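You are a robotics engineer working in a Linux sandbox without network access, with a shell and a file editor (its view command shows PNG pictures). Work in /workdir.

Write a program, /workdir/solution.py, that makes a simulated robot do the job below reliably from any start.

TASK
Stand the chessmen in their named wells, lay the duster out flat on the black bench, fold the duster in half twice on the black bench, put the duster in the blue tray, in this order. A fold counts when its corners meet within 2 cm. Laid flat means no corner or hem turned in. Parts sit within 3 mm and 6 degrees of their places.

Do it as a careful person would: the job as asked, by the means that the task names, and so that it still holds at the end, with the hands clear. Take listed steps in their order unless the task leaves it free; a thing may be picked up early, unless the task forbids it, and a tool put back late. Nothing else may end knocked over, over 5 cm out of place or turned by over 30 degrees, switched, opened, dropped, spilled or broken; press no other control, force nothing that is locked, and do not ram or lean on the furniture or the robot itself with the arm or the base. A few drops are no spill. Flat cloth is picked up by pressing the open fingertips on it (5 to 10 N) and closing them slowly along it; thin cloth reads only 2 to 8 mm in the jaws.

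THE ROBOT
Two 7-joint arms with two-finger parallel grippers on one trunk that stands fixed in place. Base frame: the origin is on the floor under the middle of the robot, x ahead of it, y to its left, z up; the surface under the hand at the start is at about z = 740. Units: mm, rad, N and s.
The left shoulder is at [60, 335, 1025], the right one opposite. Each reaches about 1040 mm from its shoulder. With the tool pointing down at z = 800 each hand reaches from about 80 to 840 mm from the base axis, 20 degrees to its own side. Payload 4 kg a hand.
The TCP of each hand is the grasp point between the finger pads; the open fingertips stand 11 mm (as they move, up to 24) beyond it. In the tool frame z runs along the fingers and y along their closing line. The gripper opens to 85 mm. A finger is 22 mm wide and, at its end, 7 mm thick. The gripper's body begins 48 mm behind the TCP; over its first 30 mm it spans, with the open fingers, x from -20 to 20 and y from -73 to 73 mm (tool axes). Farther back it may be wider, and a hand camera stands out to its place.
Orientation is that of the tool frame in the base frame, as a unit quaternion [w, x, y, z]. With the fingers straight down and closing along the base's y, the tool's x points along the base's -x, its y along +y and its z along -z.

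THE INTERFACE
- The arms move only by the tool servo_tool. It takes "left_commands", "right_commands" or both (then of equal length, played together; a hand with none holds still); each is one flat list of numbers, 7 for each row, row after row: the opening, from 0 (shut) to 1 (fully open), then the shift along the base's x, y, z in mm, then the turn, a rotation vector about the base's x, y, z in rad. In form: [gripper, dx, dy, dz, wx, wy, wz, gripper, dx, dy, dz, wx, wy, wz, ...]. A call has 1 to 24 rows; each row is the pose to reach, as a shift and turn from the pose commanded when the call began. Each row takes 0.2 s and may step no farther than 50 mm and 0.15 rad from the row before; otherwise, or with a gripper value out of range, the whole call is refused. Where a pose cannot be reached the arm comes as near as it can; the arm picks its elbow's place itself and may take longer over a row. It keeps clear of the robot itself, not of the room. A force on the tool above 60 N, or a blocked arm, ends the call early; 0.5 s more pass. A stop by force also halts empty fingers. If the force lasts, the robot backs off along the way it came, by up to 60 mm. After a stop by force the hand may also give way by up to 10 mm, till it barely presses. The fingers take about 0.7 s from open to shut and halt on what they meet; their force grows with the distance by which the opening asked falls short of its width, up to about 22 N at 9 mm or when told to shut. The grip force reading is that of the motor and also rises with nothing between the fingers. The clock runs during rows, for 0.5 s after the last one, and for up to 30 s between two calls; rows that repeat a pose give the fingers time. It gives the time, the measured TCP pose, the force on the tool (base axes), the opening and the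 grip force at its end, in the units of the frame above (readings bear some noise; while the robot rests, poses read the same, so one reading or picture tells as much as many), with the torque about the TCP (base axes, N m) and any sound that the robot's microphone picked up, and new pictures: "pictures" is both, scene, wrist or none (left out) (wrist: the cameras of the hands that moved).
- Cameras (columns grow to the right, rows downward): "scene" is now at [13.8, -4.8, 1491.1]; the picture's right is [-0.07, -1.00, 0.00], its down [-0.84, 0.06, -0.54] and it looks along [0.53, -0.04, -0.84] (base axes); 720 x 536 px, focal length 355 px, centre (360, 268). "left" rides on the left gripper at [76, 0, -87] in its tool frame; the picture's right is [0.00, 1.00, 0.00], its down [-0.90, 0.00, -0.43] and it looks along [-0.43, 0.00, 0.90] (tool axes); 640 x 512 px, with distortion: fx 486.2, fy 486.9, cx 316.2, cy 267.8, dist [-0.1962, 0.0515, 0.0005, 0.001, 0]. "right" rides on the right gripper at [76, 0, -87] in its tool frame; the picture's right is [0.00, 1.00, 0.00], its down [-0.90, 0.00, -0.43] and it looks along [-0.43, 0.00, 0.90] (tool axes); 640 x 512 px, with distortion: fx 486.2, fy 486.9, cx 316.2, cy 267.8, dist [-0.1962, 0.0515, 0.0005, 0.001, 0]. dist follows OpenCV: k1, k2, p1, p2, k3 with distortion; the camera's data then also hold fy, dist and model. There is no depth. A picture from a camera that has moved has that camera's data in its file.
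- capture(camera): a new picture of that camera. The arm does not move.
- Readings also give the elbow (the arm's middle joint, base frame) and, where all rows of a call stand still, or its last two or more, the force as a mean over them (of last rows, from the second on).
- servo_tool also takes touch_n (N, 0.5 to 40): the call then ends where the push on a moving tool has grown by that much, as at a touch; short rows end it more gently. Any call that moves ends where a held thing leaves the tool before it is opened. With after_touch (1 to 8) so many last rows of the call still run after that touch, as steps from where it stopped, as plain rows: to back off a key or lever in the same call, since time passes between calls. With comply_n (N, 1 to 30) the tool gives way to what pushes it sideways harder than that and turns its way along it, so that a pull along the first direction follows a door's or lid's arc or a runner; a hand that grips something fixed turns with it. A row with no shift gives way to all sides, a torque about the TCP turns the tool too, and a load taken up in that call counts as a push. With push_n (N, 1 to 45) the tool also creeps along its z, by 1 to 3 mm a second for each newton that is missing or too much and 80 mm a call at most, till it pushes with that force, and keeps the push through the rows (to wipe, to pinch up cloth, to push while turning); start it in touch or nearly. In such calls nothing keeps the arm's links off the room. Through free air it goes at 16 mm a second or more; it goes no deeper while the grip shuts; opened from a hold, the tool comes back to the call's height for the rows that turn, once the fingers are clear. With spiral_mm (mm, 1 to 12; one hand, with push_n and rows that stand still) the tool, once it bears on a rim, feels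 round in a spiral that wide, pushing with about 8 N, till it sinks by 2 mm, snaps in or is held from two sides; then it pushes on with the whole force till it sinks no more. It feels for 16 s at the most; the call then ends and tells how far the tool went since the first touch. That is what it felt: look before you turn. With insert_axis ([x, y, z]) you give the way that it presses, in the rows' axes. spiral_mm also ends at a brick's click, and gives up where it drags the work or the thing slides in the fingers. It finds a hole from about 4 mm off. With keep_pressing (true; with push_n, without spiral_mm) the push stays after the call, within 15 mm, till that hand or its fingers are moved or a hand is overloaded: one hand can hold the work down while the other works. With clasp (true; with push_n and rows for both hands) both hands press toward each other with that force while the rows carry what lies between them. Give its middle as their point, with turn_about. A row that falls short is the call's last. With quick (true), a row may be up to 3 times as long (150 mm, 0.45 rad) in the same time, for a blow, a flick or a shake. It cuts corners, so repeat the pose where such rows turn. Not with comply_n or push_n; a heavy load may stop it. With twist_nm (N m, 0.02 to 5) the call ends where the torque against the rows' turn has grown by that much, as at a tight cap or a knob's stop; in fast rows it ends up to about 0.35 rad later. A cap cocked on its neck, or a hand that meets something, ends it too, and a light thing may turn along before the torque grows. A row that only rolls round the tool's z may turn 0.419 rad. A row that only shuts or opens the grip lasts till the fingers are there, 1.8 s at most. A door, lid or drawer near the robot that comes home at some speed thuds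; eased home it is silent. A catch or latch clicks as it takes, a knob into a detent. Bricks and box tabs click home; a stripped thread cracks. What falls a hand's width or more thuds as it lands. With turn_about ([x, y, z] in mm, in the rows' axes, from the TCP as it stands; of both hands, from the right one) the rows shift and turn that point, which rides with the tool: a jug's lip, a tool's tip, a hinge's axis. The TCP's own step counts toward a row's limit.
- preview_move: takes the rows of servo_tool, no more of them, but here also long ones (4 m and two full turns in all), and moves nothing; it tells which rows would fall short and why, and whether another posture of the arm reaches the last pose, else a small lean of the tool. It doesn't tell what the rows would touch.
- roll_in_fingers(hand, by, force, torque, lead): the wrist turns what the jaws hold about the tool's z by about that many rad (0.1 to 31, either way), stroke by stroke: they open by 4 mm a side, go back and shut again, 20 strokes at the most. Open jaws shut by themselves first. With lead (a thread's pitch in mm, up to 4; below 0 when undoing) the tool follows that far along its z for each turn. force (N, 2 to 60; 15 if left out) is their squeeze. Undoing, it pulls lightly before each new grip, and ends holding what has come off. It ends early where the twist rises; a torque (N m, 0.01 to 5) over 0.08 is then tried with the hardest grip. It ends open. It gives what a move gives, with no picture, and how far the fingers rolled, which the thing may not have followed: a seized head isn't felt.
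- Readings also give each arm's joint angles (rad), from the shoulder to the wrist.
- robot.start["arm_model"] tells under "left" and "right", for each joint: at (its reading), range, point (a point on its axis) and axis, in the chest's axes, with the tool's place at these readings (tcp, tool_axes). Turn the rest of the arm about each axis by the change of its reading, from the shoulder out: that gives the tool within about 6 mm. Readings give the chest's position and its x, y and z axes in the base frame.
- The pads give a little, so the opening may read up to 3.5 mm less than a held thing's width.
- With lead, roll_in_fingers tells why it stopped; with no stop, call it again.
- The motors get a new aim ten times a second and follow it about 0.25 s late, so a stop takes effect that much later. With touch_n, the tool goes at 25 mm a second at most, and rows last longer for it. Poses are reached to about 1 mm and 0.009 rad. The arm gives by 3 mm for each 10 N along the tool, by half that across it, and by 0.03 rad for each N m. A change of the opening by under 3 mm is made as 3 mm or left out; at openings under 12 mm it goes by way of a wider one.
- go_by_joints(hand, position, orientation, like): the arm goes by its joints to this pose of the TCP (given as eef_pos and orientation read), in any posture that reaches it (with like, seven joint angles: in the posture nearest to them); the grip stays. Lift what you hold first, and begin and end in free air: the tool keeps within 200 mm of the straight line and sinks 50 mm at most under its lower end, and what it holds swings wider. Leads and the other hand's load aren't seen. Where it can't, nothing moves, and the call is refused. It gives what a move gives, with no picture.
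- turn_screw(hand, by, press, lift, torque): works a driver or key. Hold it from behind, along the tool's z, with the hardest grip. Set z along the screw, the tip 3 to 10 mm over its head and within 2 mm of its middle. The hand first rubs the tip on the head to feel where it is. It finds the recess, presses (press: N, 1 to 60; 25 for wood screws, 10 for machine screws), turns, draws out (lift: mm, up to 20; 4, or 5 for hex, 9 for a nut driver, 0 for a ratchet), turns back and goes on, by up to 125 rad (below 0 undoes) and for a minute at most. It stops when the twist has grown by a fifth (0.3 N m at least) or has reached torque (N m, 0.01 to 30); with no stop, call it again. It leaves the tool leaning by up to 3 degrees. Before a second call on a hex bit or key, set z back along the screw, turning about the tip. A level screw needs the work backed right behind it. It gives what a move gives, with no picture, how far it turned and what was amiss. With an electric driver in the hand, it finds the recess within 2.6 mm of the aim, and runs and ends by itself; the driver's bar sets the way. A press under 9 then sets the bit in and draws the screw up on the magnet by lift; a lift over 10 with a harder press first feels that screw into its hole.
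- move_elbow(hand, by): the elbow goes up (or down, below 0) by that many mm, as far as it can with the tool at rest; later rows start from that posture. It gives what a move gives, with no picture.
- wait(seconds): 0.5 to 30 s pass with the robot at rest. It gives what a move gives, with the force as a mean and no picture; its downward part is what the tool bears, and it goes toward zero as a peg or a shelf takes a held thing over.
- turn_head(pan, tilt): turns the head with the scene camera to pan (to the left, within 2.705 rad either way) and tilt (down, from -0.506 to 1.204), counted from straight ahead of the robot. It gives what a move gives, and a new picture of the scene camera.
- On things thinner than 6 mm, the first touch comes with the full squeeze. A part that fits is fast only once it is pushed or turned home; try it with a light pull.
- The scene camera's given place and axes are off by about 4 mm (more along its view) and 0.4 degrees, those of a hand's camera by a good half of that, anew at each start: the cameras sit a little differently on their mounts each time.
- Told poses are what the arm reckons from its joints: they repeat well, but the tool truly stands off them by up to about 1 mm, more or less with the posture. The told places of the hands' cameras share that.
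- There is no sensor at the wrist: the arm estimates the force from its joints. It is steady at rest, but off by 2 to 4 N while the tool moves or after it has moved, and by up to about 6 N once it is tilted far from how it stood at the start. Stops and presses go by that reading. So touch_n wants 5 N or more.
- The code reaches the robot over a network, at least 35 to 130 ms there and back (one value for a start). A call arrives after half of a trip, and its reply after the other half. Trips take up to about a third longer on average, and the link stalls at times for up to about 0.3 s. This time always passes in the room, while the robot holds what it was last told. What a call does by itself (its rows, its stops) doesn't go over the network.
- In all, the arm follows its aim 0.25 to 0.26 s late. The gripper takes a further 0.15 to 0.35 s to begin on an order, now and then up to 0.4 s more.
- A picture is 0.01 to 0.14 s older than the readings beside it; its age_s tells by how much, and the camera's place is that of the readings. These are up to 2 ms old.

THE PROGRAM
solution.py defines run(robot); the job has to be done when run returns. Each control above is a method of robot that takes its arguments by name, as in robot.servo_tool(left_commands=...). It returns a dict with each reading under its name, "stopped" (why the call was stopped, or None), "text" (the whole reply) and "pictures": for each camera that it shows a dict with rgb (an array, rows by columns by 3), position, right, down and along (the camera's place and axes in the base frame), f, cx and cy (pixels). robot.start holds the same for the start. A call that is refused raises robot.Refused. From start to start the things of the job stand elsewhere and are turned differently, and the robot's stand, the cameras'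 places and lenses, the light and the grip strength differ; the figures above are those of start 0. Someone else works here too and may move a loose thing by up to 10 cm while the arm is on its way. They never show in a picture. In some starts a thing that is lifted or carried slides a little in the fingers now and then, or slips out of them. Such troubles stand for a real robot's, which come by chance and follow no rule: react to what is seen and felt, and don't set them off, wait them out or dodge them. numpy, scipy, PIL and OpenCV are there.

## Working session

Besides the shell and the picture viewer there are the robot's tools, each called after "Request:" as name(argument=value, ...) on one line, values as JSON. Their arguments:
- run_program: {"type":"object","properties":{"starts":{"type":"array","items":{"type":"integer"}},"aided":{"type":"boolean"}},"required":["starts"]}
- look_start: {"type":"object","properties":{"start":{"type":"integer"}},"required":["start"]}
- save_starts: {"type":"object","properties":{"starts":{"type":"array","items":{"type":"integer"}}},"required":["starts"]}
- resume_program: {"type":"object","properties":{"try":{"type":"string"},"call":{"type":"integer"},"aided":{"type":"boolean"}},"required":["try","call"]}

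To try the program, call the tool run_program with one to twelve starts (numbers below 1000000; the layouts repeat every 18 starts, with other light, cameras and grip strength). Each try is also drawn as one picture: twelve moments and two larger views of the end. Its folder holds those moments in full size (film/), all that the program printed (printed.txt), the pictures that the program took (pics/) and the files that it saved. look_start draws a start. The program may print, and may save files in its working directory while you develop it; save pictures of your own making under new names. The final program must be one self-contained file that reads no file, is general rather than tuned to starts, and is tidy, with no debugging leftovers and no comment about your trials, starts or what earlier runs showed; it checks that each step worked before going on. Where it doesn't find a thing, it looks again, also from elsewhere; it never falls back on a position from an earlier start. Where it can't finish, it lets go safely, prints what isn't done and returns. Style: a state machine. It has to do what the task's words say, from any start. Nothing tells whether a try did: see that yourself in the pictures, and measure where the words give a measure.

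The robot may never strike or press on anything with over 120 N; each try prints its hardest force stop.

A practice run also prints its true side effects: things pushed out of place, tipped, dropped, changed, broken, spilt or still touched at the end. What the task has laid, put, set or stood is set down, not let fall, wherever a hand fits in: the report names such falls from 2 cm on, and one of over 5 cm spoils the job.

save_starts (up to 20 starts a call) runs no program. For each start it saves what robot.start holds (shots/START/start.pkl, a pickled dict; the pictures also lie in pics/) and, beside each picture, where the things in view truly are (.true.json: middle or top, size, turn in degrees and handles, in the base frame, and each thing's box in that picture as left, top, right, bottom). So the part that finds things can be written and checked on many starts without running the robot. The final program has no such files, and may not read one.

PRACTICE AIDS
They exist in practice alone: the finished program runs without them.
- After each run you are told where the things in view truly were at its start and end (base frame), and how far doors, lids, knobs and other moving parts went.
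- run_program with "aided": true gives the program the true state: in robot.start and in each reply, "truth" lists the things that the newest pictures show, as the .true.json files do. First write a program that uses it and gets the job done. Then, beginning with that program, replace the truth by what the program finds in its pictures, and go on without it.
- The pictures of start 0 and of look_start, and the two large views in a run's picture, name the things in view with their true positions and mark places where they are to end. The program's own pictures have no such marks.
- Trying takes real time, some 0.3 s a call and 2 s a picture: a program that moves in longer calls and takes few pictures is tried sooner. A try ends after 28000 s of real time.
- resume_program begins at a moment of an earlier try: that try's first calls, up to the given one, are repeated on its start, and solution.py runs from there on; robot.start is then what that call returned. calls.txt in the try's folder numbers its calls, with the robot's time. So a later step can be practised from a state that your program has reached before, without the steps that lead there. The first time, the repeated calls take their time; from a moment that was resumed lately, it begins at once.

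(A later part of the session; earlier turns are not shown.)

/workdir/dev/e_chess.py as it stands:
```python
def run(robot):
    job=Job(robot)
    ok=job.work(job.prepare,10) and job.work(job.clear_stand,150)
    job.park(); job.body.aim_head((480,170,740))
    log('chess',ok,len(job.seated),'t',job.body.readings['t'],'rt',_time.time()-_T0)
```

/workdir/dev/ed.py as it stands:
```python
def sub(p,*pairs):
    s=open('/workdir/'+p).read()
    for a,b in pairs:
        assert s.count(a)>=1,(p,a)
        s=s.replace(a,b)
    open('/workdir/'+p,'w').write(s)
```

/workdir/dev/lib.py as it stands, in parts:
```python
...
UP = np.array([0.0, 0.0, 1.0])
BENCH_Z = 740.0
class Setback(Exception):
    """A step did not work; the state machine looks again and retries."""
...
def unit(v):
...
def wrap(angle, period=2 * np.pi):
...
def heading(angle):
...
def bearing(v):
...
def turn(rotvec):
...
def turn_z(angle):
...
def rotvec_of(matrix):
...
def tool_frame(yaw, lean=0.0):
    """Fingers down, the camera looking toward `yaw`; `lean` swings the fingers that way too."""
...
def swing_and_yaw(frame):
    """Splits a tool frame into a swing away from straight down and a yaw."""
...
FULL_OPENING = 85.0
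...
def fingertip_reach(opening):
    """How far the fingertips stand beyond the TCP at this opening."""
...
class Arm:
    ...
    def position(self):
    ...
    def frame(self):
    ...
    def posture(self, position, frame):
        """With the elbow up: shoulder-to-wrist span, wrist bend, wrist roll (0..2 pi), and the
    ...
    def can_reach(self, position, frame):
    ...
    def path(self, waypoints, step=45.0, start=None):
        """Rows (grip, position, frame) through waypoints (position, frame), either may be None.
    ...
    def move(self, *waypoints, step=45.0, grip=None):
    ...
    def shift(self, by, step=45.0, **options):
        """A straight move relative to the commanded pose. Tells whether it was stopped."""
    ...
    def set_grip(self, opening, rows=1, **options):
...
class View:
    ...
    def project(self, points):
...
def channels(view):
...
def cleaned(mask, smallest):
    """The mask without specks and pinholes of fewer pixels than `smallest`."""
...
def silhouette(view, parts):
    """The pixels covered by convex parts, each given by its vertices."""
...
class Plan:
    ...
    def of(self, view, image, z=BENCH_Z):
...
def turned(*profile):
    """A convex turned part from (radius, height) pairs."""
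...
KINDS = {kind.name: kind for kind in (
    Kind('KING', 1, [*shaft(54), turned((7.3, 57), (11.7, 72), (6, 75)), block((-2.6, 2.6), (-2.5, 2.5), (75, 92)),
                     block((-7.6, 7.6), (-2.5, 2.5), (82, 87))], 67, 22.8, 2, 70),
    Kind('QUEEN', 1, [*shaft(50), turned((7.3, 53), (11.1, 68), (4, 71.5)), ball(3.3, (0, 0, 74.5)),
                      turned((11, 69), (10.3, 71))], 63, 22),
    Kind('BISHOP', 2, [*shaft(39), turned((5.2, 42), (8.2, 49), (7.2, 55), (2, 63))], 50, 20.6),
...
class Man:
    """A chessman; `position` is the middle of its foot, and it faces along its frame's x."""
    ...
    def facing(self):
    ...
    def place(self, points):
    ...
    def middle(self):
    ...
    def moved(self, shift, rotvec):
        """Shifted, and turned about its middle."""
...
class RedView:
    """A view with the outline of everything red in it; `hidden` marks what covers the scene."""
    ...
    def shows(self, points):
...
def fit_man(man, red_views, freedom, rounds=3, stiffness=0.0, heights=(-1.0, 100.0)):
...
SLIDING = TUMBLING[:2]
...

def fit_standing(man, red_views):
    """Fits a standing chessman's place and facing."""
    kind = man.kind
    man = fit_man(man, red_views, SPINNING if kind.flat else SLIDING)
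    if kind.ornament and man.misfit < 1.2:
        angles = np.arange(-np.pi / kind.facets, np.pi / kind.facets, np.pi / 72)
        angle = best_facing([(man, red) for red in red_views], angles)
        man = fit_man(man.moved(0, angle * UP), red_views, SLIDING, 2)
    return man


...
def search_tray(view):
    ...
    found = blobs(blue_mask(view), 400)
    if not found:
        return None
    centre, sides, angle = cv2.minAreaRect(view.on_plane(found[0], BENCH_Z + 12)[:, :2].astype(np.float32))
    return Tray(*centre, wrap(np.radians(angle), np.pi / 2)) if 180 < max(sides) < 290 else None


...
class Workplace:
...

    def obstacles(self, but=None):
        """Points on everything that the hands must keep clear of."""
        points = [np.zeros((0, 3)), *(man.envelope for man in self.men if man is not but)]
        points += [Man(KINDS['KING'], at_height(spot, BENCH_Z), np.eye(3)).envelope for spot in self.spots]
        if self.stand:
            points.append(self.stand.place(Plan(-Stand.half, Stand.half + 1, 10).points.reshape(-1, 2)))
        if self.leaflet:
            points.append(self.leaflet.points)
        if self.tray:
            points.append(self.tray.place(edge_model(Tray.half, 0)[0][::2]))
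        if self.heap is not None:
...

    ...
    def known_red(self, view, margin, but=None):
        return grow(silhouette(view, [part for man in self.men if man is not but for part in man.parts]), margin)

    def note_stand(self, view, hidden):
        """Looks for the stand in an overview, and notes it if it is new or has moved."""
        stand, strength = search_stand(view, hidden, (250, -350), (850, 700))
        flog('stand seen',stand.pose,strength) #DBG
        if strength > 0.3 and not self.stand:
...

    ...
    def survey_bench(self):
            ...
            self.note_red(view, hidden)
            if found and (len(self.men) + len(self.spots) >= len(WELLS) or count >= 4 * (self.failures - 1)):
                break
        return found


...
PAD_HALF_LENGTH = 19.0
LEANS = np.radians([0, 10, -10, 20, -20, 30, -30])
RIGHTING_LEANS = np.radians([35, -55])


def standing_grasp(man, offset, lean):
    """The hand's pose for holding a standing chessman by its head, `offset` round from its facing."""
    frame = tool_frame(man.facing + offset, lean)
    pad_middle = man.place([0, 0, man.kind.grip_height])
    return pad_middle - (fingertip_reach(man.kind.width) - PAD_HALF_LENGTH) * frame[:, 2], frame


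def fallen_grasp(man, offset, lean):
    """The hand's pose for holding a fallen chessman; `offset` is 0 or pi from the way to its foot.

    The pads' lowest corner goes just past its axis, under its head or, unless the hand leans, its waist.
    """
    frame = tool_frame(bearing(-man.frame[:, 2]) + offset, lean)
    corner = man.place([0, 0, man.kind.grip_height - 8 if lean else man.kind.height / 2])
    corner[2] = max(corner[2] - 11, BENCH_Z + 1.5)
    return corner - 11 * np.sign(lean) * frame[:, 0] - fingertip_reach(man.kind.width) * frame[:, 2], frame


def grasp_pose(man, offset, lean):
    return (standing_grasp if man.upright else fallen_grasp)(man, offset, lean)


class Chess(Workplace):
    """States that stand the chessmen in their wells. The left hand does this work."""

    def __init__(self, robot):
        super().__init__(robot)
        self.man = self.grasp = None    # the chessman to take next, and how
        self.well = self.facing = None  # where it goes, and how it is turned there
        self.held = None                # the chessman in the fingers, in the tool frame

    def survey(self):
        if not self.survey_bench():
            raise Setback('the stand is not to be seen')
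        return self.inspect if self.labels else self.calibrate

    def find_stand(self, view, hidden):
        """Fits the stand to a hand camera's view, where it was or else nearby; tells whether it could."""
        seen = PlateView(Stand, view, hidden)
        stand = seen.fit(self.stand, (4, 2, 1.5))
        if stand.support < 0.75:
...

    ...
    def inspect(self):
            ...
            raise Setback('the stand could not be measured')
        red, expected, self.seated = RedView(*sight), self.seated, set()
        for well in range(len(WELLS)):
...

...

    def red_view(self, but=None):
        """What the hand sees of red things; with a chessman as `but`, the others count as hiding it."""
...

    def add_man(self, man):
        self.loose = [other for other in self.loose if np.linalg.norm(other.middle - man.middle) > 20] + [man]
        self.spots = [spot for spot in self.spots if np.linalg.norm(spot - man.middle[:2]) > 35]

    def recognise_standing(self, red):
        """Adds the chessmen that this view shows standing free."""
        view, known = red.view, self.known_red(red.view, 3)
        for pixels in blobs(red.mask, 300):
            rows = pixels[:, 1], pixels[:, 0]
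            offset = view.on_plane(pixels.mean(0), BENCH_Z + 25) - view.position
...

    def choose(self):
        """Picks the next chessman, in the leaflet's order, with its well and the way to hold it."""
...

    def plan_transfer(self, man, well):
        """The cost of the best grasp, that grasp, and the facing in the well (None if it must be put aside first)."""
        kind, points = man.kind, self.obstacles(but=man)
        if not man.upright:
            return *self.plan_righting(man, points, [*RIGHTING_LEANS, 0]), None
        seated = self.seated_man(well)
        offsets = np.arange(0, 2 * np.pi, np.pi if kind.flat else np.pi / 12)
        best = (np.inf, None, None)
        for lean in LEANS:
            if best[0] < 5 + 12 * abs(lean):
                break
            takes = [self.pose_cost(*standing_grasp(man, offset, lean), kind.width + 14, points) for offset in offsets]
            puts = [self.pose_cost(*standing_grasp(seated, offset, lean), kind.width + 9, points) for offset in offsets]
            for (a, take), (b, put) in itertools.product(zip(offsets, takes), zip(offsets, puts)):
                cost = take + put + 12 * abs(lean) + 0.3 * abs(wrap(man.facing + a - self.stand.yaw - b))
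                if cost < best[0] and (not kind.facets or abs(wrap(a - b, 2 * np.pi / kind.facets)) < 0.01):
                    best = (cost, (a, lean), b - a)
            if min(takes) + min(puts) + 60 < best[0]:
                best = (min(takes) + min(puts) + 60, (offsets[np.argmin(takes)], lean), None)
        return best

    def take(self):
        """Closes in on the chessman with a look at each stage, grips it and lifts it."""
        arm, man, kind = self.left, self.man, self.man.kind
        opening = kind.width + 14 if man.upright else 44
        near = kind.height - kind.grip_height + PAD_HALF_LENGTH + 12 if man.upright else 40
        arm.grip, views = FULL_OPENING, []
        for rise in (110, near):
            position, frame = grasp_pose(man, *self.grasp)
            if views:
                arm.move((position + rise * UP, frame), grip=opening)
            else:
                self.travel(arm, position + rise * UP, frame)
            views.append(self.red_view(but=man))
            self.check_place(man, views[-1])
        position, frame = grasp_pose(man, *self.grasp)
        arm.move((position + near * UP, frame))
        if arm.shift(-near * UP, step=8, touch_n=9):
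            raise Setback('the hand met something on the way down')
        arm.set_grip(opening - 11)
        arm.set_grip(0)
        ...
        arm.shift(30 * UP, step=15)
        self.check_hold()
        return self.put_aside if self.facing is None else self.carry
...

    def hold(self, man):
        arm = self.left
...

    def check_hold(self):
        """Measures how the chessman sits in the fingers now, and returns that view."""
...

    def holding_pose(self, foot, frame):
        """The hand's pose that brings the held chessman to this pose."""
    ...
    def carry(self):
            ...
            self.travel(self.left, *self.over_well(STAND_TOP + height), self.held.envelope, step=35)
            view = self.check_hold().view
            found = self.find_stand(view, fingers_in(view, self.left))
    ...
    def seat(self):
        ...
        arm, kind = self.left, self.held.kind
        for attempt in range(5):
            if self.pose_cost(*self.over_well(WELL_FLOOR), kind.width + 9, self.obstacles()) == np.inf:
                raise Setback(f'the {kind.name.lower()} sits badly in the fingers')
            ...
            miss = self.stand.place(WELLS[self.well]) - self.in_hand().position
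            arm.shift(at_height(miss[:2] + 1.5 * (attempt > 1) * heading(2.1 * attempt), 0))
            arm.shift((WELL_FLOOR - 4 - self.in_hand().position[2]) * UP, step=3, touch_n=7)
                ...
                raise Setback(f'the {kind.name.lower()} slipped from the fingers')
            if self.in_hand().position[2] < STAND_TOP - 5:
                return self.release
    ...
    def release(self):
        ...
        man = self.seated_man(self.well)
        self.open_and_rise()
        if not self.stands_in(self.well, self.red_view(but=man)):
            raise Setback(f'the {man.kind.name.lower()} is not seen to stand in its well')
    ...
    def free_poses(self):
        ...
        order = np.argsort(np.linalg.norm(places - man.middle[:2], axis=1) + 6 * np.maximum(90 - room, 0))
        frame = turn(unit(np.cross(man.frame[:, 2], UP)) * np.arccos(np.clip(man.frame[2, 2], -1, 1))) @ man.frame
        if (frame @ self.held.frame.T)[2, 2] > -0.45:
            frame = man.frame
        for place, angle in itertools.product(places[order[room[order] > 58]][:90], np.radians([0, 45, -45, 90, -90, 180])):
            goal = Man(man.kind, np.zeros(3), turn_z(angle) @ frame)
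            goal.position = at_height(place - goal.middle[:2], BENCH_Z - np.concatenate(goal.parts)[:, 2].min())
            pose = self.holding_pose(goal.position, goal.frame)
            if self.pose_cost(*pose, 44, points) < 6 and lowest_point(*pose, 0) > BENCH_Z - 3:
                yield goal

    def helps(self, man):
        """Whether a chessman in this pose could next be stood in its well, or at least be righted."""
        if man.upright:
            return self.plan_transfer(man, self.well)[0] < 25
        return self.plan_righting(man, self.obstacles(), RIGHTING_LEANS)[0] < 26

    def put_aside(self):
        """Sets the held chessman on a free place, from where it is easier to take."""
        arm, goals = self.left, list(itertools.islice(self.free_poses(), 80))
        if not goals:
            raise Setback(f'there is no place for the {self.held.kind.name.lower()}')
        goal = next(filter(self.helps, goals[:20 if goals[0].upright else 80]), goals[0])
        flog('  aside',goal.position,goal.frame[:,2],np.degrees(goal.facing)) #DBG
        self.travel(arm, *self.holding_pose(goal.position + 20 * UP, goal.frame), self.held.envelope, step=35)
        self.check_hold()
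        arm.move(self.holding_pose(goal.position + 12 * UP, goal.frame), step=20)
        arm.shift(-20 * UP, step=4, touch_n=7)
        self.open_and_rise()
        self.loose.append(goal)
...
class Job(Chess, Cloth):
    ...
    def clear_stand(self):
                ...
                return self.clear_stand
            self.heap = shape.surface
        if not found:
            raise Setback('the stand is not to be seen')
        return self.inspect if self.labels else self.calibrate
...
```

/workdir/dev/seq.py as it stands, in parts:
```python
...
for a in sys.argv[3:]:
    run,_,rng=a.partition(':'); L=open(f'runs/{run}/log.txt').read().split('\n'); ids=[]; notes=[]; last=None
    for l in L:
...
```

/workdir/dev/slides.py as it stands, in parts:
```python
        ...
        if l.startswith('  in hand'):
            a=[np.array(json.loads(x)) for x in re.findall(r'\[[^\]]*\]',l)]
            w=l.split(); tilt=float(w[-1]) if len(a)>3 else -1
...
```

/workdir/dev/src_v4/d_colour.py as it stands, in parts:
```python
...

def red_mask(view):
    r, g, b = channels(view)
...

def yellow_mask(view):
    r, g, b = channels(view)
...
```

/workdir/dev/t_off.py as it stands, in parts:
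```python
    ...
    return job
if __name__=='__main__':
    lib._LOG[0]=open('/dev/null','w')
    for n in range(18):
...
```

Request:
resume_program(try="047_start1", call=49, aided=true)

```text
start 1: the program ran to its end; ended at 106 s after 5 calls; force stops 0; side effects: none; picture: runs/048_start1/film.png
truly, at the start (base frame, mm): cream show stand middle [482.0, 428.0, 752.0], turned 83.0 degrees; red bishop middle [292.0, 301.0, 771.0], turned -70.0 degrees; red queen middle [327.0, 248.0, 779.0], turned 150.0 degrees; red king middle [288.0, 354.0, 786.0], turned 15.0 degrees; red bishop middle [328.0, 465.0, 771.0], turned -138.0 degrees; red rook middle [274.0, 466.0, 766.0], turned -160.0 degrees; red knight middle [235.0, 94.0, 769.0], turned -56.0 degrees; red knight middle [518.0, 254.0, 769.0], turned 76.0 degrees; red rook middle [632.0, 320.0, 766.0], turned 74.0 degrees; duster middle [472.0, 161.0, 765.0], its own corners [[542.0, 131.0, 753.0], [495.0, 74.0, 741.0], [407.0, 148.0, 741.0], [489.0, 262.0, 747.0]], 23% lying open; black bench top [610.0, 80.0, 740.0], turned -90.0 degrees; tray top [440.0, -280.0, 744.0], turned -90.0 degrees; blue tray middle [440.0, -280.0, 751.0], turned -90.0 degrees; leaflet middle [797.0, 399.0, 873.0], turned -81.0 degrees
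truly, at the end (base frame, mm): cream show stand middle [482.0, 428.0, 752.0], turned 83.0 degrees; red bishop middle [292.0, 301.0, 771.0], turned -70.0 degrees; red queen middle [327.0, 248.0, 779.0], turned 150.0 degrees; red king middle [288.0, 354.0, 786.0], turned 15.0 degrees; red bishop middle [328.0, 465.0, 771.0], turned -138.0 degrees; red rook middle [274.0, 466.0, 766.0], turned -160.0 degrees; red knight middle [235.0, 94.0, 769.0], turned -56.0 degrees; red knight middle [518.0, 254.0, 769.0], turned 76.0 degrees; red rook middle [632.0, 320.0, 766.0], turned 74.0 degrees; duster middle [472.0, 161.0, 765.0], its own corners [[542.0, 131.0, 753.0], [495.0, 74.0, 741.0], [407.0, 148.0, 741.0], [489.0, 262.0, 747.0]], 23% lying open; black bench top [610.0, 80.0, 740.0], turned -90.0 degrees; tray top [440.0, -280.0, 744.0], turned -90.0 degrees
[349.8, 67.3, 899.3] [-1.4, 3.3, -9.3] [421.1, 274.2, 1233.1] [221.6, 155.1, 1369.6] [359.1, 125.6, 1067.8]
left hand would fall short: row 1, 2, 3 (row 1: the arm would meet the other arm; short by 34.0 mm and 0.0 rad; no clear posture reaches the last pose from here; it does with the tool turned by [0.105, 0.227, 0.07] rad about the base axes)
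left hand would fall short: row 1, 2, 3, 4, 5, 6, 7, 8, 9, 10, 11, 12 (row 1: the arm would meet the other arm; short by 22.0 mm and 0.017 rad; another posture of the arm reaches the last pose)
go_by_joints was refused: it found no way there; nothing moved
t: 99.3
left_eef_pos: [350.2, 67.3, 899.2]
left_orientation: [-0.102, 0.82, -0.543, -0.153]
left_contact_force: [0.2, 1.7, 0.1]
left_wrist_torque: [-0.08, 0.14, -0.03]
left_opening: 85.3
left_grip_for
[421.1, 274.2, 1233.1] [0.2, 1.1, -1.4, 1.6, 0.9, 1.7, -0.5]
[-2.3, -0.6, -1.3, 1.7, -0.6, 1.6, -2.1]
```

```bash
cd /workdir && cat > dev/bench_red.py <<'E'
import sys; sys.path.insert(0,'dev')
import lib
from lib import *
lib._LOG.append(open('/dev/null','w'))
import glob,re,json
def new_mask(view):
    r, g, b = channels(view)
    excess = r - np.maximum(g, b)
    core = cleaned((excess > 0.36 * r) & (excess > 16) & (g - b < 0.2 * excess), 6)
    faint = (excess > 0.09 * r + 4) & (g - b < 0.45 * excess) & (ndimage.distance_transform_edt(~core) < 25)
    mask = cleaned(ndimage.binary_propagation(core, mask=core | faint), 25)
    inside = ndimage.binary_erosion(mask, iterations=3)
    return cleaned(mask & (inside | (excess > 0.5 * cv2.dilate(excess, np.ones((5, 5))))), 25) & view.valid
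def info(run):
    L=open(f'runs/{run}/log.txt').read().split('\n'); c=[l for l in L if l.startswith('calib [')][0]
    a=[json.loads(x.replace("'",'"')) for x in re.findall(r'\[[^\]]*\]',c)]
    return np.r_[a[0],np.radians(a[1])],Stand(*a[2],np.radians(float(c.split('] ')[3].split()[0]))),a[3]
def true_men(n):
    d=json.load(open(glob.glob(f'shots/{n%18}/pics/*scene.true.json')[0])); d=d if isinstance(d,list) else d.get('things',d)
    return [Man(KINDS[t['name'][4:].upper()],[*t['centre'][:2],740],turn_z(np.radians(t['yaw']))) for t in d if t['name'].startswith('red')]
if __name__=='__main__':
  old=lib.red_mask; ims=[]
  for n in (3,5,8,11,13,16,27,18):
    run=f'047_start{n}'; err,stand,labels=info(run); P=run_pics(run); k=232 if n==5 else max(P)
    if n==5: k=239
    v,arm=run_view(run,k,err=err); out=[]
    for fn in (old,new_mask):
        lib.red_mask=fn; red=RedView(v,fingers_in(v,arm)); cov=[]; mis=[]
        for w in range(8):
            man=Man(KINDS[labels[w]],stand.place(WELLS[w],WELL_FLOOR),turn_z(stand.yaw))
            o=silhouette(v,[np.maximum(p,(-np.inf,-np.inf,STAND_TOP)) for p in man.parts]); cov.append((red.mask|~red.clear)[o].mean())
            mis.append(fit_man(man,[red],SLIDING,heights=(10,100)).misfit)
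        out+=[min(cov),np.mean(cov),max(mis),np.mean(mis),'|']
    log(n,k,*out)
    c=v.project(stand.place((0,0),790)).astype(int); im=np.clip(v.rgb*1.2,0,255).astype(np.uint8); im[red.mask^ndimage.binary_erosion(red.mask)]=(0,255,255)
    ims.append(cv2.copyMakeBorder(im,300,300,300,300,0)[c[1]+90:c[1]+510,c[0]+90:c[0]+510])
  sheet(ims,4)
E
python3 dev/bench_red.py
```

```text
3 226 0.92 0.96 inf inf | 0.93 0.95 inf inf |
5 239 0.78 0.89 inf inf | 0.91 0.92 inf inf |
8 228 0.86 0.93 inf inf | 0.92 0.93 inf inf |
11 209 0.9 0.96 inf inf | 0.93 0.94 inf inf |
13 283 0.96 0.97 inf inf | 0.94 0.96 inf inf |
16 197 0.93 0.96 inf inf | 0.91 0.93 inf inf |
27 203 0.91 0.94 inf inf | 0.92 0.96 inf inf |
18 737 0.96 0.98 0.4 0.25 | 0.95 0.97 0.24 0.19 |
```

```bash
cd /workdir && sed -i 's/heights=(10,100)/heights=(7.5,100)/' dev/bench_red.py && python3 dev/bench_red.py
```

```text
3 226 0.92 0.96 0.43 0.24 | 0.93 0.95 0.23 0.17 |
5 239 0.78 0.89 0.43 0.24 | 0.91 0.92 0.24 0.19 |
8 228 0.86 0.93 0.47 0.28 | 0.92 0.93 0.26 0.19 |
11 209 0.9 0.96 0.37 0.25 | 0.93 0.94 0.3 0.19 |
13 283 0.96 0.97 0.34 0.26 | 0.94 0.96 0.28 0.18 |
16 197 0.93 0.96 0.29 0.22 | 0.91 0.93 0.2 0.16 |
27 203 0.91 0.94 0.43 0.31 | 0.92 0.96 0.23 0.17 |
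18 737 0.96 0.98 0.4 0.3 | 0.95 0.97 0.25 0.2 |
```

View /workdir/pics/m.png

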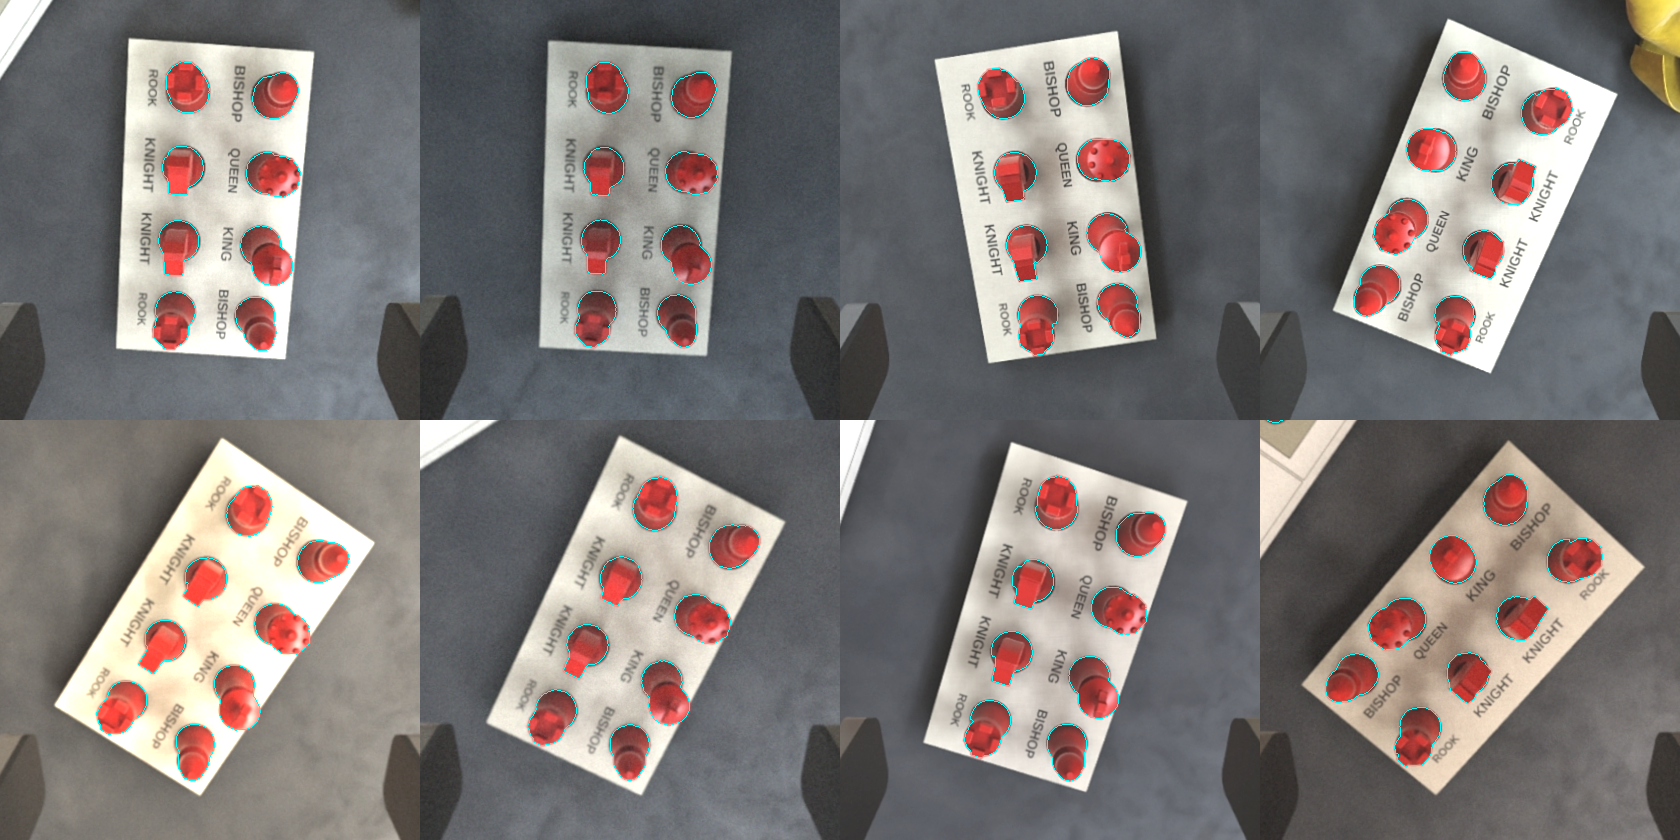

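```bash
cd /workdir && python3 - <<'E'
import re
s=open('dev/bench_red.py').read(); new=s[s.index('def new_mask'):s.index('def info')].replace('new_mask','red_mask')
d=open('src/d_colour.py').read(); a=d.index('def red_mask'); b=d.index('def yellow_mask')
open('src/d_colour.py','w').write(d[:a]+new+'\n\n'+d[b:])
E
dev/build.sh dev/e_chess.py; cat > dev/t.py <<'E'
import sys; sys.path.insert(0,'dev')
from bench_red import *
R=[]
for n in range(18):
  for cam in ('left','right','scene'):
    im=cv2.imread(glob.glob(f'shots/{n}/pics/*{cam}.png')[0])[...,::-1].reshape(-1,3).astype(float)
    m=np.median(im[(im.min(1)>.6*im.max(1))&(im.max(1)<250)&(im.max(1)>50)],0); R.append([(m[0]-m[1:].max())/m[0],(m[1]-m[2])/m[0]])
R=np.array(R); print(np.round(R[np.argsort(-R[:,0])[:9]],2).tolist())
for n in (3,5,8,11,12,13,16,17,18,25,27):
    run=f'047_start{n}'; err,stand,labels=info(run); P=run_pics(run); men=true_men(n); out=[]
    T=[l.split() for l in open(f'runs/{run}/trace.txt')]
    done=set()
    for k in P:
        if k+3<len(T) and 'touch_n=9' in T[k+1] and k-2 in P:
            v,arm=run_view(run,k-2,err=err); m=min(men,key=lambda m:np.linalg.norm(m.position[:2]-arm.position[:2]))
            if not m.kind.facets or id(m) in done or np.linalg.norm(m.position[:2]-arm.position[:2])>25: continue
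            done.add(id(m))
            hid=fingers_in(v,arm)|yellow_mask(v)|grow(silhouette(v,[p for o in men if id(o) not in done for p in o.parts]),1)
            red=RedView(v,hid)
            F=[fit_standing(Man(m.kind,m.position,m.frame@turn_z(a+.1)),[red]) for a in ((0,np.pi) if m.kind.flat else (0,))]
            out.append(m.kind.name[:2]+' '+' '.join(f'{np.degrees(wrap(f.facing-m.facing,2*np.pi/m.kind.facets)):.0f}/{f.misfit:.2f}' for f in F))
    print(n,' | '.join(out))
E
python3 dev/t.py
```

```text
[[0.14, 0.06], [0.09, 0.07], [0.09, 0.09], [0.09, 0.11], [0.08, 0.06], [0.08, 0.15], [0.07, 0.09], [0.07, 0.09], [0.06, 0.12]]
3 KI -2/0.11 | KN -0/0.13 -180/0.47 | KN -1/0.16 -178/0.47 | RO -2/0.10 | RO 1/0.13
5 KI 3/0.14 | KN 0/0.15 180/0.47 | KN -1/0.18 -179/0.48 | RO -2/0.14 | RO 1/0.17
8 KI 3/0.20 | KN -0/0.19 178/0.50 | KN -0/0.17 177/0.47 | RO 1/0.16 | RO 1/0.12
11 KI -2/0.12 | KN 1/0.17 -178/0.47 | KN 4/0.28 -175/0.65 | RO 1/0.12 | RO 1/0.11
12 KI 1/0.11 | KN -2/0.28 -175/0.70 | KN -2/0.27 -176/0.71 | RO -2/0.12 | RO -2/0.12
13 KI 1/0.15 | KN 1/0.16 -177/0.47 | KN 0/0.15 -178/0.46 | RO 1/0.12 | RO 1/0.14
16 KI -4/0.14 | KN -0/0.14 177/0.46 | KN -1/0.32 -177/0.68 | RO 1/0.12 | RO 1/0.11
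17 KI 1/0.12 | KN -1/0.30 -180/0.67 | KN 0/0.15 -175/0.47 | RO -2/0.11 | RO 1/0.12
18 KI 1/0.14 | KN -0/0.30 -177/0.66 | KN -5/0.29 -177/0.66 | RO 1/0.14 | RO -2/0.16
25 KI -2/0.11 | KN 2/0.26 -178/0.67 | KN 0/0.17 179/0.49 | RO 1/0.13 | RO 1/0.12
27 KI -4/0.15 | KN 0/0.27 -176/0.70 | KN -1/0.25 -178/0.69 | RO 1/0.13 | RO -2/0.13
```

```bash
cd /workdir && cp -r src dev/src_v5 && cat > /tmp/p.py <<'E'
import sys; sys.path.insert(0,'dev')
from ed import sub
sub('src/d_colour.py',
("    faint = (excess > 0.09 * r + 4) & (g - b < 0.45 * excess) & (ndimage.distance_transform_edt(~core) < 25)\n",
 "    tint = np.clip(np.median(excess / (r + 1)), 0, 0.15)\n    faint = (excess > (0.09 + tint) * r + 4) & (g - b < 0.45 * excess) & grow(core, 25)\n"))
sub('src/j_workplace.py',
("        stand, strength = search_stand(view, hidden, (250, -350), (850, 700))\n",
 "        if self.leaflet:\n            hidden = hidden | silhouette(view, [self.leaflet.solid]) & ~silhouette(view, [self.stand.solid] if self.stand else [])\n        stand, strength = search_stand(view, hidden, (250, -350), (850, 700))\n"),
("""            if found and (len(self.men) + len(self.spots) >= len(WELLS) or count >= 4 * (self.failures - 1)):
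                break
        return found
""","""            if found and (len(self.men) + len(self.spots) >= len(WELLS) or count >= 4 * (self.failures - 1)):
                break
        return found
"""))
sub('src/z_job.py',
("            self.heap = shape.surface\n","            self.heap = shape.surface\n            self.park(self.right)\n"),
("        if not found:\n            raise Setback('the stand is not to be seen')\n        return self.inspect if self.labels else self.calibrate\n",
 "        return self.look_closer(found)\n"))
s=open('src/k_chessjob.py').read()
def between(a,b,new):
    global s
    i=s.index(a); j=s.index(b,i); s=s[:i]+new+s[j:]
between("LEANS = np","class Chess(",'''LEANS = np.radians([0, 10, -10, 20, -20, 30, -30])
FALLEN_GRASPS = [*itertools.product((0, np.pi), np.radians([0, 20, -20, 35, -35, 42, -42, -48, -55])),
                 *itertools.product((np.pi / 2, -np.pi / 2), np.radians([0, 15, -15]))]
FOOT, ABOVE_WELL = (-1.0, 20.0), (7.5, 100.0)


def standing_grasp(man, offset, lean):
    """The hand's pose, and the width in it, for holding a standing chessman by its head.

    `offset` is the hand's turn from the chessman's facing.
    """
    frame = tool_frame(man.facing + offset, lean)
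    pad_middle = man.place([0, 0, man.kind.grip_height])
    return pad_middle - (fingertip_reach(man.kind.width) - PAD_HALF_LENGTH) * frame[:, 2], frame, man.kind.width


def can_right(man, frame, margin=0.0):
    """Whether a hand in this frame stays off the bench when it stands the chessman up."""
    along, _, toward_foot = -man.frame[:, 2] @ frame
    return toward_foot > (0.55 if along > 0 else 0.38) + margin


def fallen_grasp(man, offset, lean):
    """The hand's pose, and the width in it, for holding a fallen chessman.

    `offset` is the hand's turn from the way to the foot. The pads' lowest corner goes just past the
    chessman's axis: under its head if the hand can stand it up, else at its waist.
    """
    frame, kind = tool_frame(bearing(-man.frame[:, 2]) + offset, lean), man.kind
    corner = man.place([0, 0, kind.grip_height - 8 if can_right(man, frame, 0.12) else kind.height / 2])
    local = (man.place(kind.points) - corner) @ frame
    across = local[np.abs(local @ frame.T @ left_level(frame)) < 17, 1]
    corner += (across.max() + across.min()) / 2 * frame[:, 1]
    corner[2] = max(corner[2] - 11, BENCH_Z + 1.5)
    return corner - 11 * np.sign(lean) * frame[:, 0] - fingertip_reach(np.ptp(across)) * frame[:, 2], frame, np.ptp(across)


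def grasp_pose(man, offset, lean):
    return (standing_grasp if man.upright else fallen_grasp)(man, offset, lean)


'''.replace('''    local = (man.place(kind.points) - corner) @ frame
    across = local[np.abs(local @ frame.T @ left_level(frame)) < 17, 1]
''','''    offsets = man.place(kind.points) - corner
    across = offsets[np.abs(offsets @ np.cross(UP, frame[:, 1])) < 17] @ frame[:, 1]
'''))
between("    def survey(self):","    def find_stand",'''    def survey(self):
        return self.look_closer(self.survey_bench())

    def look_closer(self, stand_seen):
        if not stand_seen and not self.labels:
            raise Setback('the stand is not to be seen')
        return self.inspect if self.labels else self.calibrate

''')
between("        red, expected, self.seated","    def red_view",'''        red = RedView(*sight)
        self.seated = {well for well in range(len(WELLS)) if self.stands_in(well, red)}
        self.loose = [man for man in self.loose if self.well_under(man) not in self.seated]
        self.note_red(*sight)
        return self.identify if len(self.seated) < len(WELLS) else None

    def well_under(self, man):
        """The well that a chessman stands in, if it is one with its name."""
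        gaps = np.linalg.norm((self.stand.place(WELLS, WELL_FLOOR) - man.position) / [2.5, 2.5, 4], axis=1)
        well = int(gaps.argmin())
        return well if gaps[well] < 1 and man.frame[2, 2] > 0.995 and self.labels[well] == man.kind.name else None

    def stands_in(self, well, red):
        man = self.seated_man(well)
        seen = min((fit_man(man.moved(0, angle * UP), [red], SLIDING, heights=ABOVE_WELL)
                    for angle in (0, np.pi)[:1 + man.kind.flat]), key=lambda fit: fit.misfit)
        flog('  in well',well,seen.position-man.position,seen.misfit,'t',self.body.readings['t'],'rt',_time.time()-_T0) #DBG
        return seen.misfit < 0.55 and self.well_under(seen) == well

''')
between("    def add_man","    def recognise_standing",'''    def add_man(self, man):
        self.loose = [other for other in self.loose if np.linalg.norm(other.middle - man.middle) > 20]
        self.spots = [spot for spot in self.spots if np.linalg.norm(spot - man.middle[:2]) > 35]
        if (well := self.well_under(man)) is None:
            self.loose.append(man)
        else:
            self.seated.add(well)

''')
between("    def choose(self):","    def plan_transfer",'''    def free_wells(self, man):
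        return [well for well, name in enumerate(self.labels) if name == man.kind.name and well not in self.seated]

    def choose(self):
        """Picks the next chessman, its well and the way to hold it: fallen ones first, then as the leaflet shows."""
        if len(self.seated) == len(WELLS):
            return self.inspect
        fallen = [man for man in self.loose if not man.upright]
        groups = [[(*self.plan_righting(man), None, man, None) for man in fallen], self.ways_to_make_room(fallen)]
        groups += [((*self.plan_transfer(man, well), man, well) for man in men for well in self.free_wells(man))
                   for men in ([man for man in self.loose if man.upright and man.kind is kind] for kind in KINDS.values())]
        for options in (*groups, self.ways_to_make_room(self.loose)):
            cost, *plan = min(options, key=lambda option: option[0], default=(np.inf,))
            if cost < np.inf:
                self.grasp, self.facing, self.man, self.well = plan
                flog('choose',self.man.kind.name,self.man.position,np.round(self.man.frame[:,2],2).tolist(),'well',self.well,np.degrees(np.array(self.grasp)),self.facing and np.degrees(self.facing),cost,'t',self.body.readings['t']) #DBG
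                return self.take
        raise Setback('no chessman that is still wanted can be taken')

    def ways_to_make_room(self, hemmed_in):
        """Plans for putting aside a chessman that stands close to one of these."""
        for man, other in itertools.product(self.men, hemmed_in):
            distance = np.linalg.norm((man.middle - other.middle)[:2])
            if man.upright and man is not other and distance < 75:
                costs = self.standing_costs(man, 0, 14, self.obstacles(but=man))
                offset = min(costs, key=costs.get)
                yield costs[offset] + distance, (offset, 0), None, man, None

    def pose_cost(self, position, frame, width, play, points):
        """Low for a hand pose with room around it and in easy reach, also from above."""
        wrist = np.concatenate(hand_corners(position, frame, WRIST_BOXES))
        if (width + play > FULL_OPENING or wrist[:, 2].min() < BENCH_Z + 10
                or not all(self.left.can_reach(position + rise * UP, frame) for rise in (0, 110))):
            return np.inf
        gap, roll = hand_clearance(position, frame, width + play, points), self.left.posture(position, frame)[2]
        return np.inf if gap < 2.5 else 40 / min(gap, 16) + 2 * max(abs(roll - np.pi) - 2.2, 0) + self.whim() / 2

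    def standing_costs(self, man, lean, play, points):
        """The cost of each turn of the hand in which it can hold a standing chessman."""
        offsets = np.arange(0, 2 * np.pi, np.pi if man.kind.flat else np.pi / 12)
        return {offset: self.pose_cost(*standing_grasp(man, offset, lean), play, points) for offset in offsets}

    def plan_righting(self, man):
        """The cost of the best grasp of a fallen chessman, and that grasp. Under 20, it can stand it up."""
        points, options = self.obstacles(but=man, floor=np.concatenate(man.parts)[:, 2].min()), []
        for offset, lean in FALLEN_GRASPS:
            position, frame, width = fallen_grasp(man, offset, lean)
            detour = 0 if can_right(man, frame, 0.12) else 20 + width / 4
            options.append((self.pose_cost(position, frame, width, 14, points) + detour + abs(lean), (offset, lean)))
        return min(options)

''')
between("    def plan_transfer","    def hold(self",'''    def plan_transfer(self, man, well):
        """The cost of the best grasp, that grasp, and the facing in the well (None if it must be put aside first)."""
        kind, points, best = man.kind, self.obstacles(but=man), (np.inf, None, None)
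        for lean in LEANS:
            if best[0] < 5 + 12 * abs(lean):
                break
            takes = self.standing_costs(man, lean, 14, points)
            puts = self.standing_costs(self.seated_man(well), lean, 9, points)
            for (a, take), (b, put) in itertools.product(takes.items(), puts.items()):
                cost = take + put + 12 * abs(lean) + 0.3 * abs(wrap(man.facing + a - self.stand.yaw - b))
                if cost < best[0] and (not kind.facets or abs(wrap(a - b, 2 * np.pi / kind.facets)) < 0.01):
                    best = (cost, (a, lean), b - a)
            if min(takes.values()) + min(puts.values()) + 60 < best[0]:
                best = (min(takes.values()) + min(puts.values()) + 60, (min(takes, key=takes.get), lean), None)
        return best

    def take(self):
        """Closes in on the chessman with a look at each stage, grips it and lifts it."""
        arm, man, kind = self.left, self.man, self.man.kind
        near = kind.height - kind.grip_height + PAD_HALF_LENGTH + 12 if man.upright else 40
        position, frame, width = grasp_pose(man, *self.grasp)
        arm.grip = FULL_OPENING
        self.travel(arm, position + 110 * UP, frame)
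        if self.check_place(man, True) > 0.25:
            return self.choose
        position, frame, _ = grasp_pose(man, *self.grasp)
        arm.move((position + near * UP, frame), grip=width + 14)
        self.check_place(man, False)
        position, frame, _ = grasp_pose(man, *self.grasp)
        arm.move((position + near * UP, frame))
        if arm.shift(-near * UP, step=8, touch_n=9):
            raise Setback('the hand met something on the way down')
        arm.set_grip(width + 3)
        arm.set_grip(0)
        flog('  gripped',arm.opening,width) #DBG
        self.forget(man)
        if not (-4.5 if man.upright else -11) < arm.opening - width < 3.5:
            arm.set_grip(width + 14)
            raise Setback(f'the {kind.name.lower()} is not in the fingers')
        if kind.flat and man.upright:
            man.frame = turn_z(swing_and_yaw(arm.frame)[1] - self.grasp[0])
        self.hold(man.moved(((arm.position - position) @ frame[:, 1]) * frame[:, 1], 0 * UP))
        if man.upright:
            self.check_hold(lifted=False)
        arm.shift(30 * UP, step=15)
        return self.put_aside if self.facing is None else self.carry

    def forget(self, man):
        self.loose = [other for other in self.loose if other is not man]
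        self.seated.discard(self.well_under(man))

    def check_place(self, man, whole):
        """Corrects a chessman's pose by a close view, or finds that it is gone. Tells by how much it is turned.

        Only a view of the `whole` chessman tells which way it faces.
        """
        red = self.red_view(but=man)
        heights = ABOVE_WELL if man.upright and abs(man.position[2] - WELL_FLOOR) < 4 else (-1, 100)
        if man.upright and whole:
            seen = min((fit_standing(man.moved(0, angle * UP), [red], heights) for angle in (0, np.pi)[:1 + man.kind.flat]),
                       key=lambda fit: fit.misfit)
        else:
            seen = fit_man(man, [red], SLIDING if man.upright else SPINNING, heights=heights)
        flog('  hover',seen.position,np.degrees(seen.facing),seen.misfit) #DBG
        if seen.misfit > 0.8 or np.linalg.norm(seen.middle - man.middle) > (12 if whole else 4):
            self.forget(man)
            self.spots.append(man.middle[:2])
            raise Setback(f'the {man.kind.name.lower()} is not where it was')
        turned_by = np.linalg.norm(rotvec_of(seen.frame @ man.frame.T))
        man.position, man.frame = seen.position, seen.frame
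        return turned_by

''')
between("    def check_hold","    def holding_pose",'''    def check_hold(self, lifted=True):
        """Measures by its foot how the chessman sits in the fingers now, and returns that view."""
        arm, man = self.left, self.in_hand()
        red = self.red_view(but=man)
        ahead, across, down = ((*way, 0, 0, 0) for way in (*arm.frame.T[:2], -UP))
        seen, sunk = (fit_man(man, [red], [way, across], 4, 0.05, FOOT) for way in (ahead, down))
        hold_log(self,man,seen,sunk) #DBG
        if lifted and man.position[2] - sunk.position[2] > 2.5 and sunk.misfit < seen.misfit + 0.1:
            seen = sunk
        if arm.opening < 4 or 0.6 < seen.misfit < np.inf or np.linalg.norm(seen.position - man.position) > 9:
            raise Setback(f'the {man.kind.name.lower()} has slipped')
        self.hold(seen)
        return red.view

''')
s=s.replace("self.check_hold().view","self.check_hold()")
s=s.replace("for attempt in range(5):\n            if self.pose_cost(*self.over_well(WELL_FLOOR), kind.width + 9, self.obstacles())","for attempt in range(3):\n            if self.pose_cost(*self.over_well(WELL_FLOOR), kind.width, 9, self.obstacles())")
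s=s.replace("1.5 * (attempt > 1) * heading(2.1 * attempt)","(0, 1.5, -1.5)[attempt] * unit(arm.frame[:2, 0])")
s=s.replace("if self.in_hand().position[2] < STAND_TOP - 5:","if self.in_hand().position[2] < WELL_FLOOR + 4:")
between("        frame = turn(unit(np.cross(man.frame","        for place, angle",'''        frame = man.frame
        if can_right(man, self.left.frame):
            frame = turn(unit(np.cross(frame[:, 2], UP)) * np.arccos(np.clip(frame[2, 2], -1, 1))) @ frame
''')
s=s.replace("self.pose_cost(*pose, 44, points) < 6","self.pose_cost(*pose, self.left.opening, 14, points) < 6")
between("    def helps","        self.open_and_rise()\n        self.loose.append",'''    def helps(self, man):
        """Whether a chessman in this pose could next be stood in its well, or at least be righted."""
        if man.upright:
            return any(self.plan_transfer(man, well)[0] < 25 for well in self.free_wells(man))
        return self.plan_righting(man)[0] < 8

    def put_aside(self):
        """Sets the held chessman on a free place, from where it is easier to take."""
        arm, goals = self.left, list(itertools.islice(self.free_poses(), 120))
        if not goals:
            raise Setback(f'there is no place for the {self.held.kind.name.lower()}')
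        goal = next(filter(self.helps, goals[:20 if goals[0].upright else 120]), goals[0])
        flog('  aside',goal.position,goal.frame[:,2],np.degrees(goal.facing)) #DBG
        self.travel(arm, *self.holding_pose(goal.position + 25 * UP, goal.frame), self.held.envelope, step=35)
        arm.shift(-33 * UP, step=4, touch_n=7)
        if arm.opening < 4:
            raise Setback(f'the {goal.kind.name.lower()} has slipped')
''')
open('src/k_chessjob.py','w').write(s)
sub('src/e_chess.py',
("def fit_standing(man, red_views):","def fit_standing(man, red_views, heights=(-1.0, 100.0)):"),
("SPINNING if kind.flat else SLIDING)\n","SPINNING if kind.flat else SLIDING, heights=heights)\n"),
("red_views, SLIDING, 2)\n","red_views, SLIDING, 2, heights=heights)\n"))
sub('src/j_workplace.py',
("""    def obstacles(self, but=None):
        \"\"\"Points on everything that the hands must keep clear of.\"\"\"
        points = [np.zeros((0, 3)), *(man.envelope for man in self.men if man is not but)]
""","""    def others(self, man):
        return [other for other in self.men if not man or np.linalg.norm(other.middle - man.middle) > 10]

    def obstacles(self, but=None, floor=BENCH_Z):
        \"\"\"Points on everything that the hands must keep clear of, above a floor that they may go down to.\"\"\"
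        points = [np.zeros((0, 3)), *(man.envelope for man in self.others(but))]
"""),
("        if self.stand:\n            points.append","        if self.stand and floor < STAND_TOP - 4:\n            points.append"),
("[part for man in self.men if man is not but for part in man.parts]","[part for man in self.others(but) for part in man.parts]"))
E
python3 /tmp/p.py && dev/build.sh dev/e_chess.py && python3 dev/lint.py dev/lib.py
```

```text
undefined []
attrs ['Refused', 'SimpleNamespace', 'discard', 'format_exc', 'fun', 'time']
unused ['brief', 'truth', 'crop', 'load_scan', 'run_view', 'overlay', 'sees']
```

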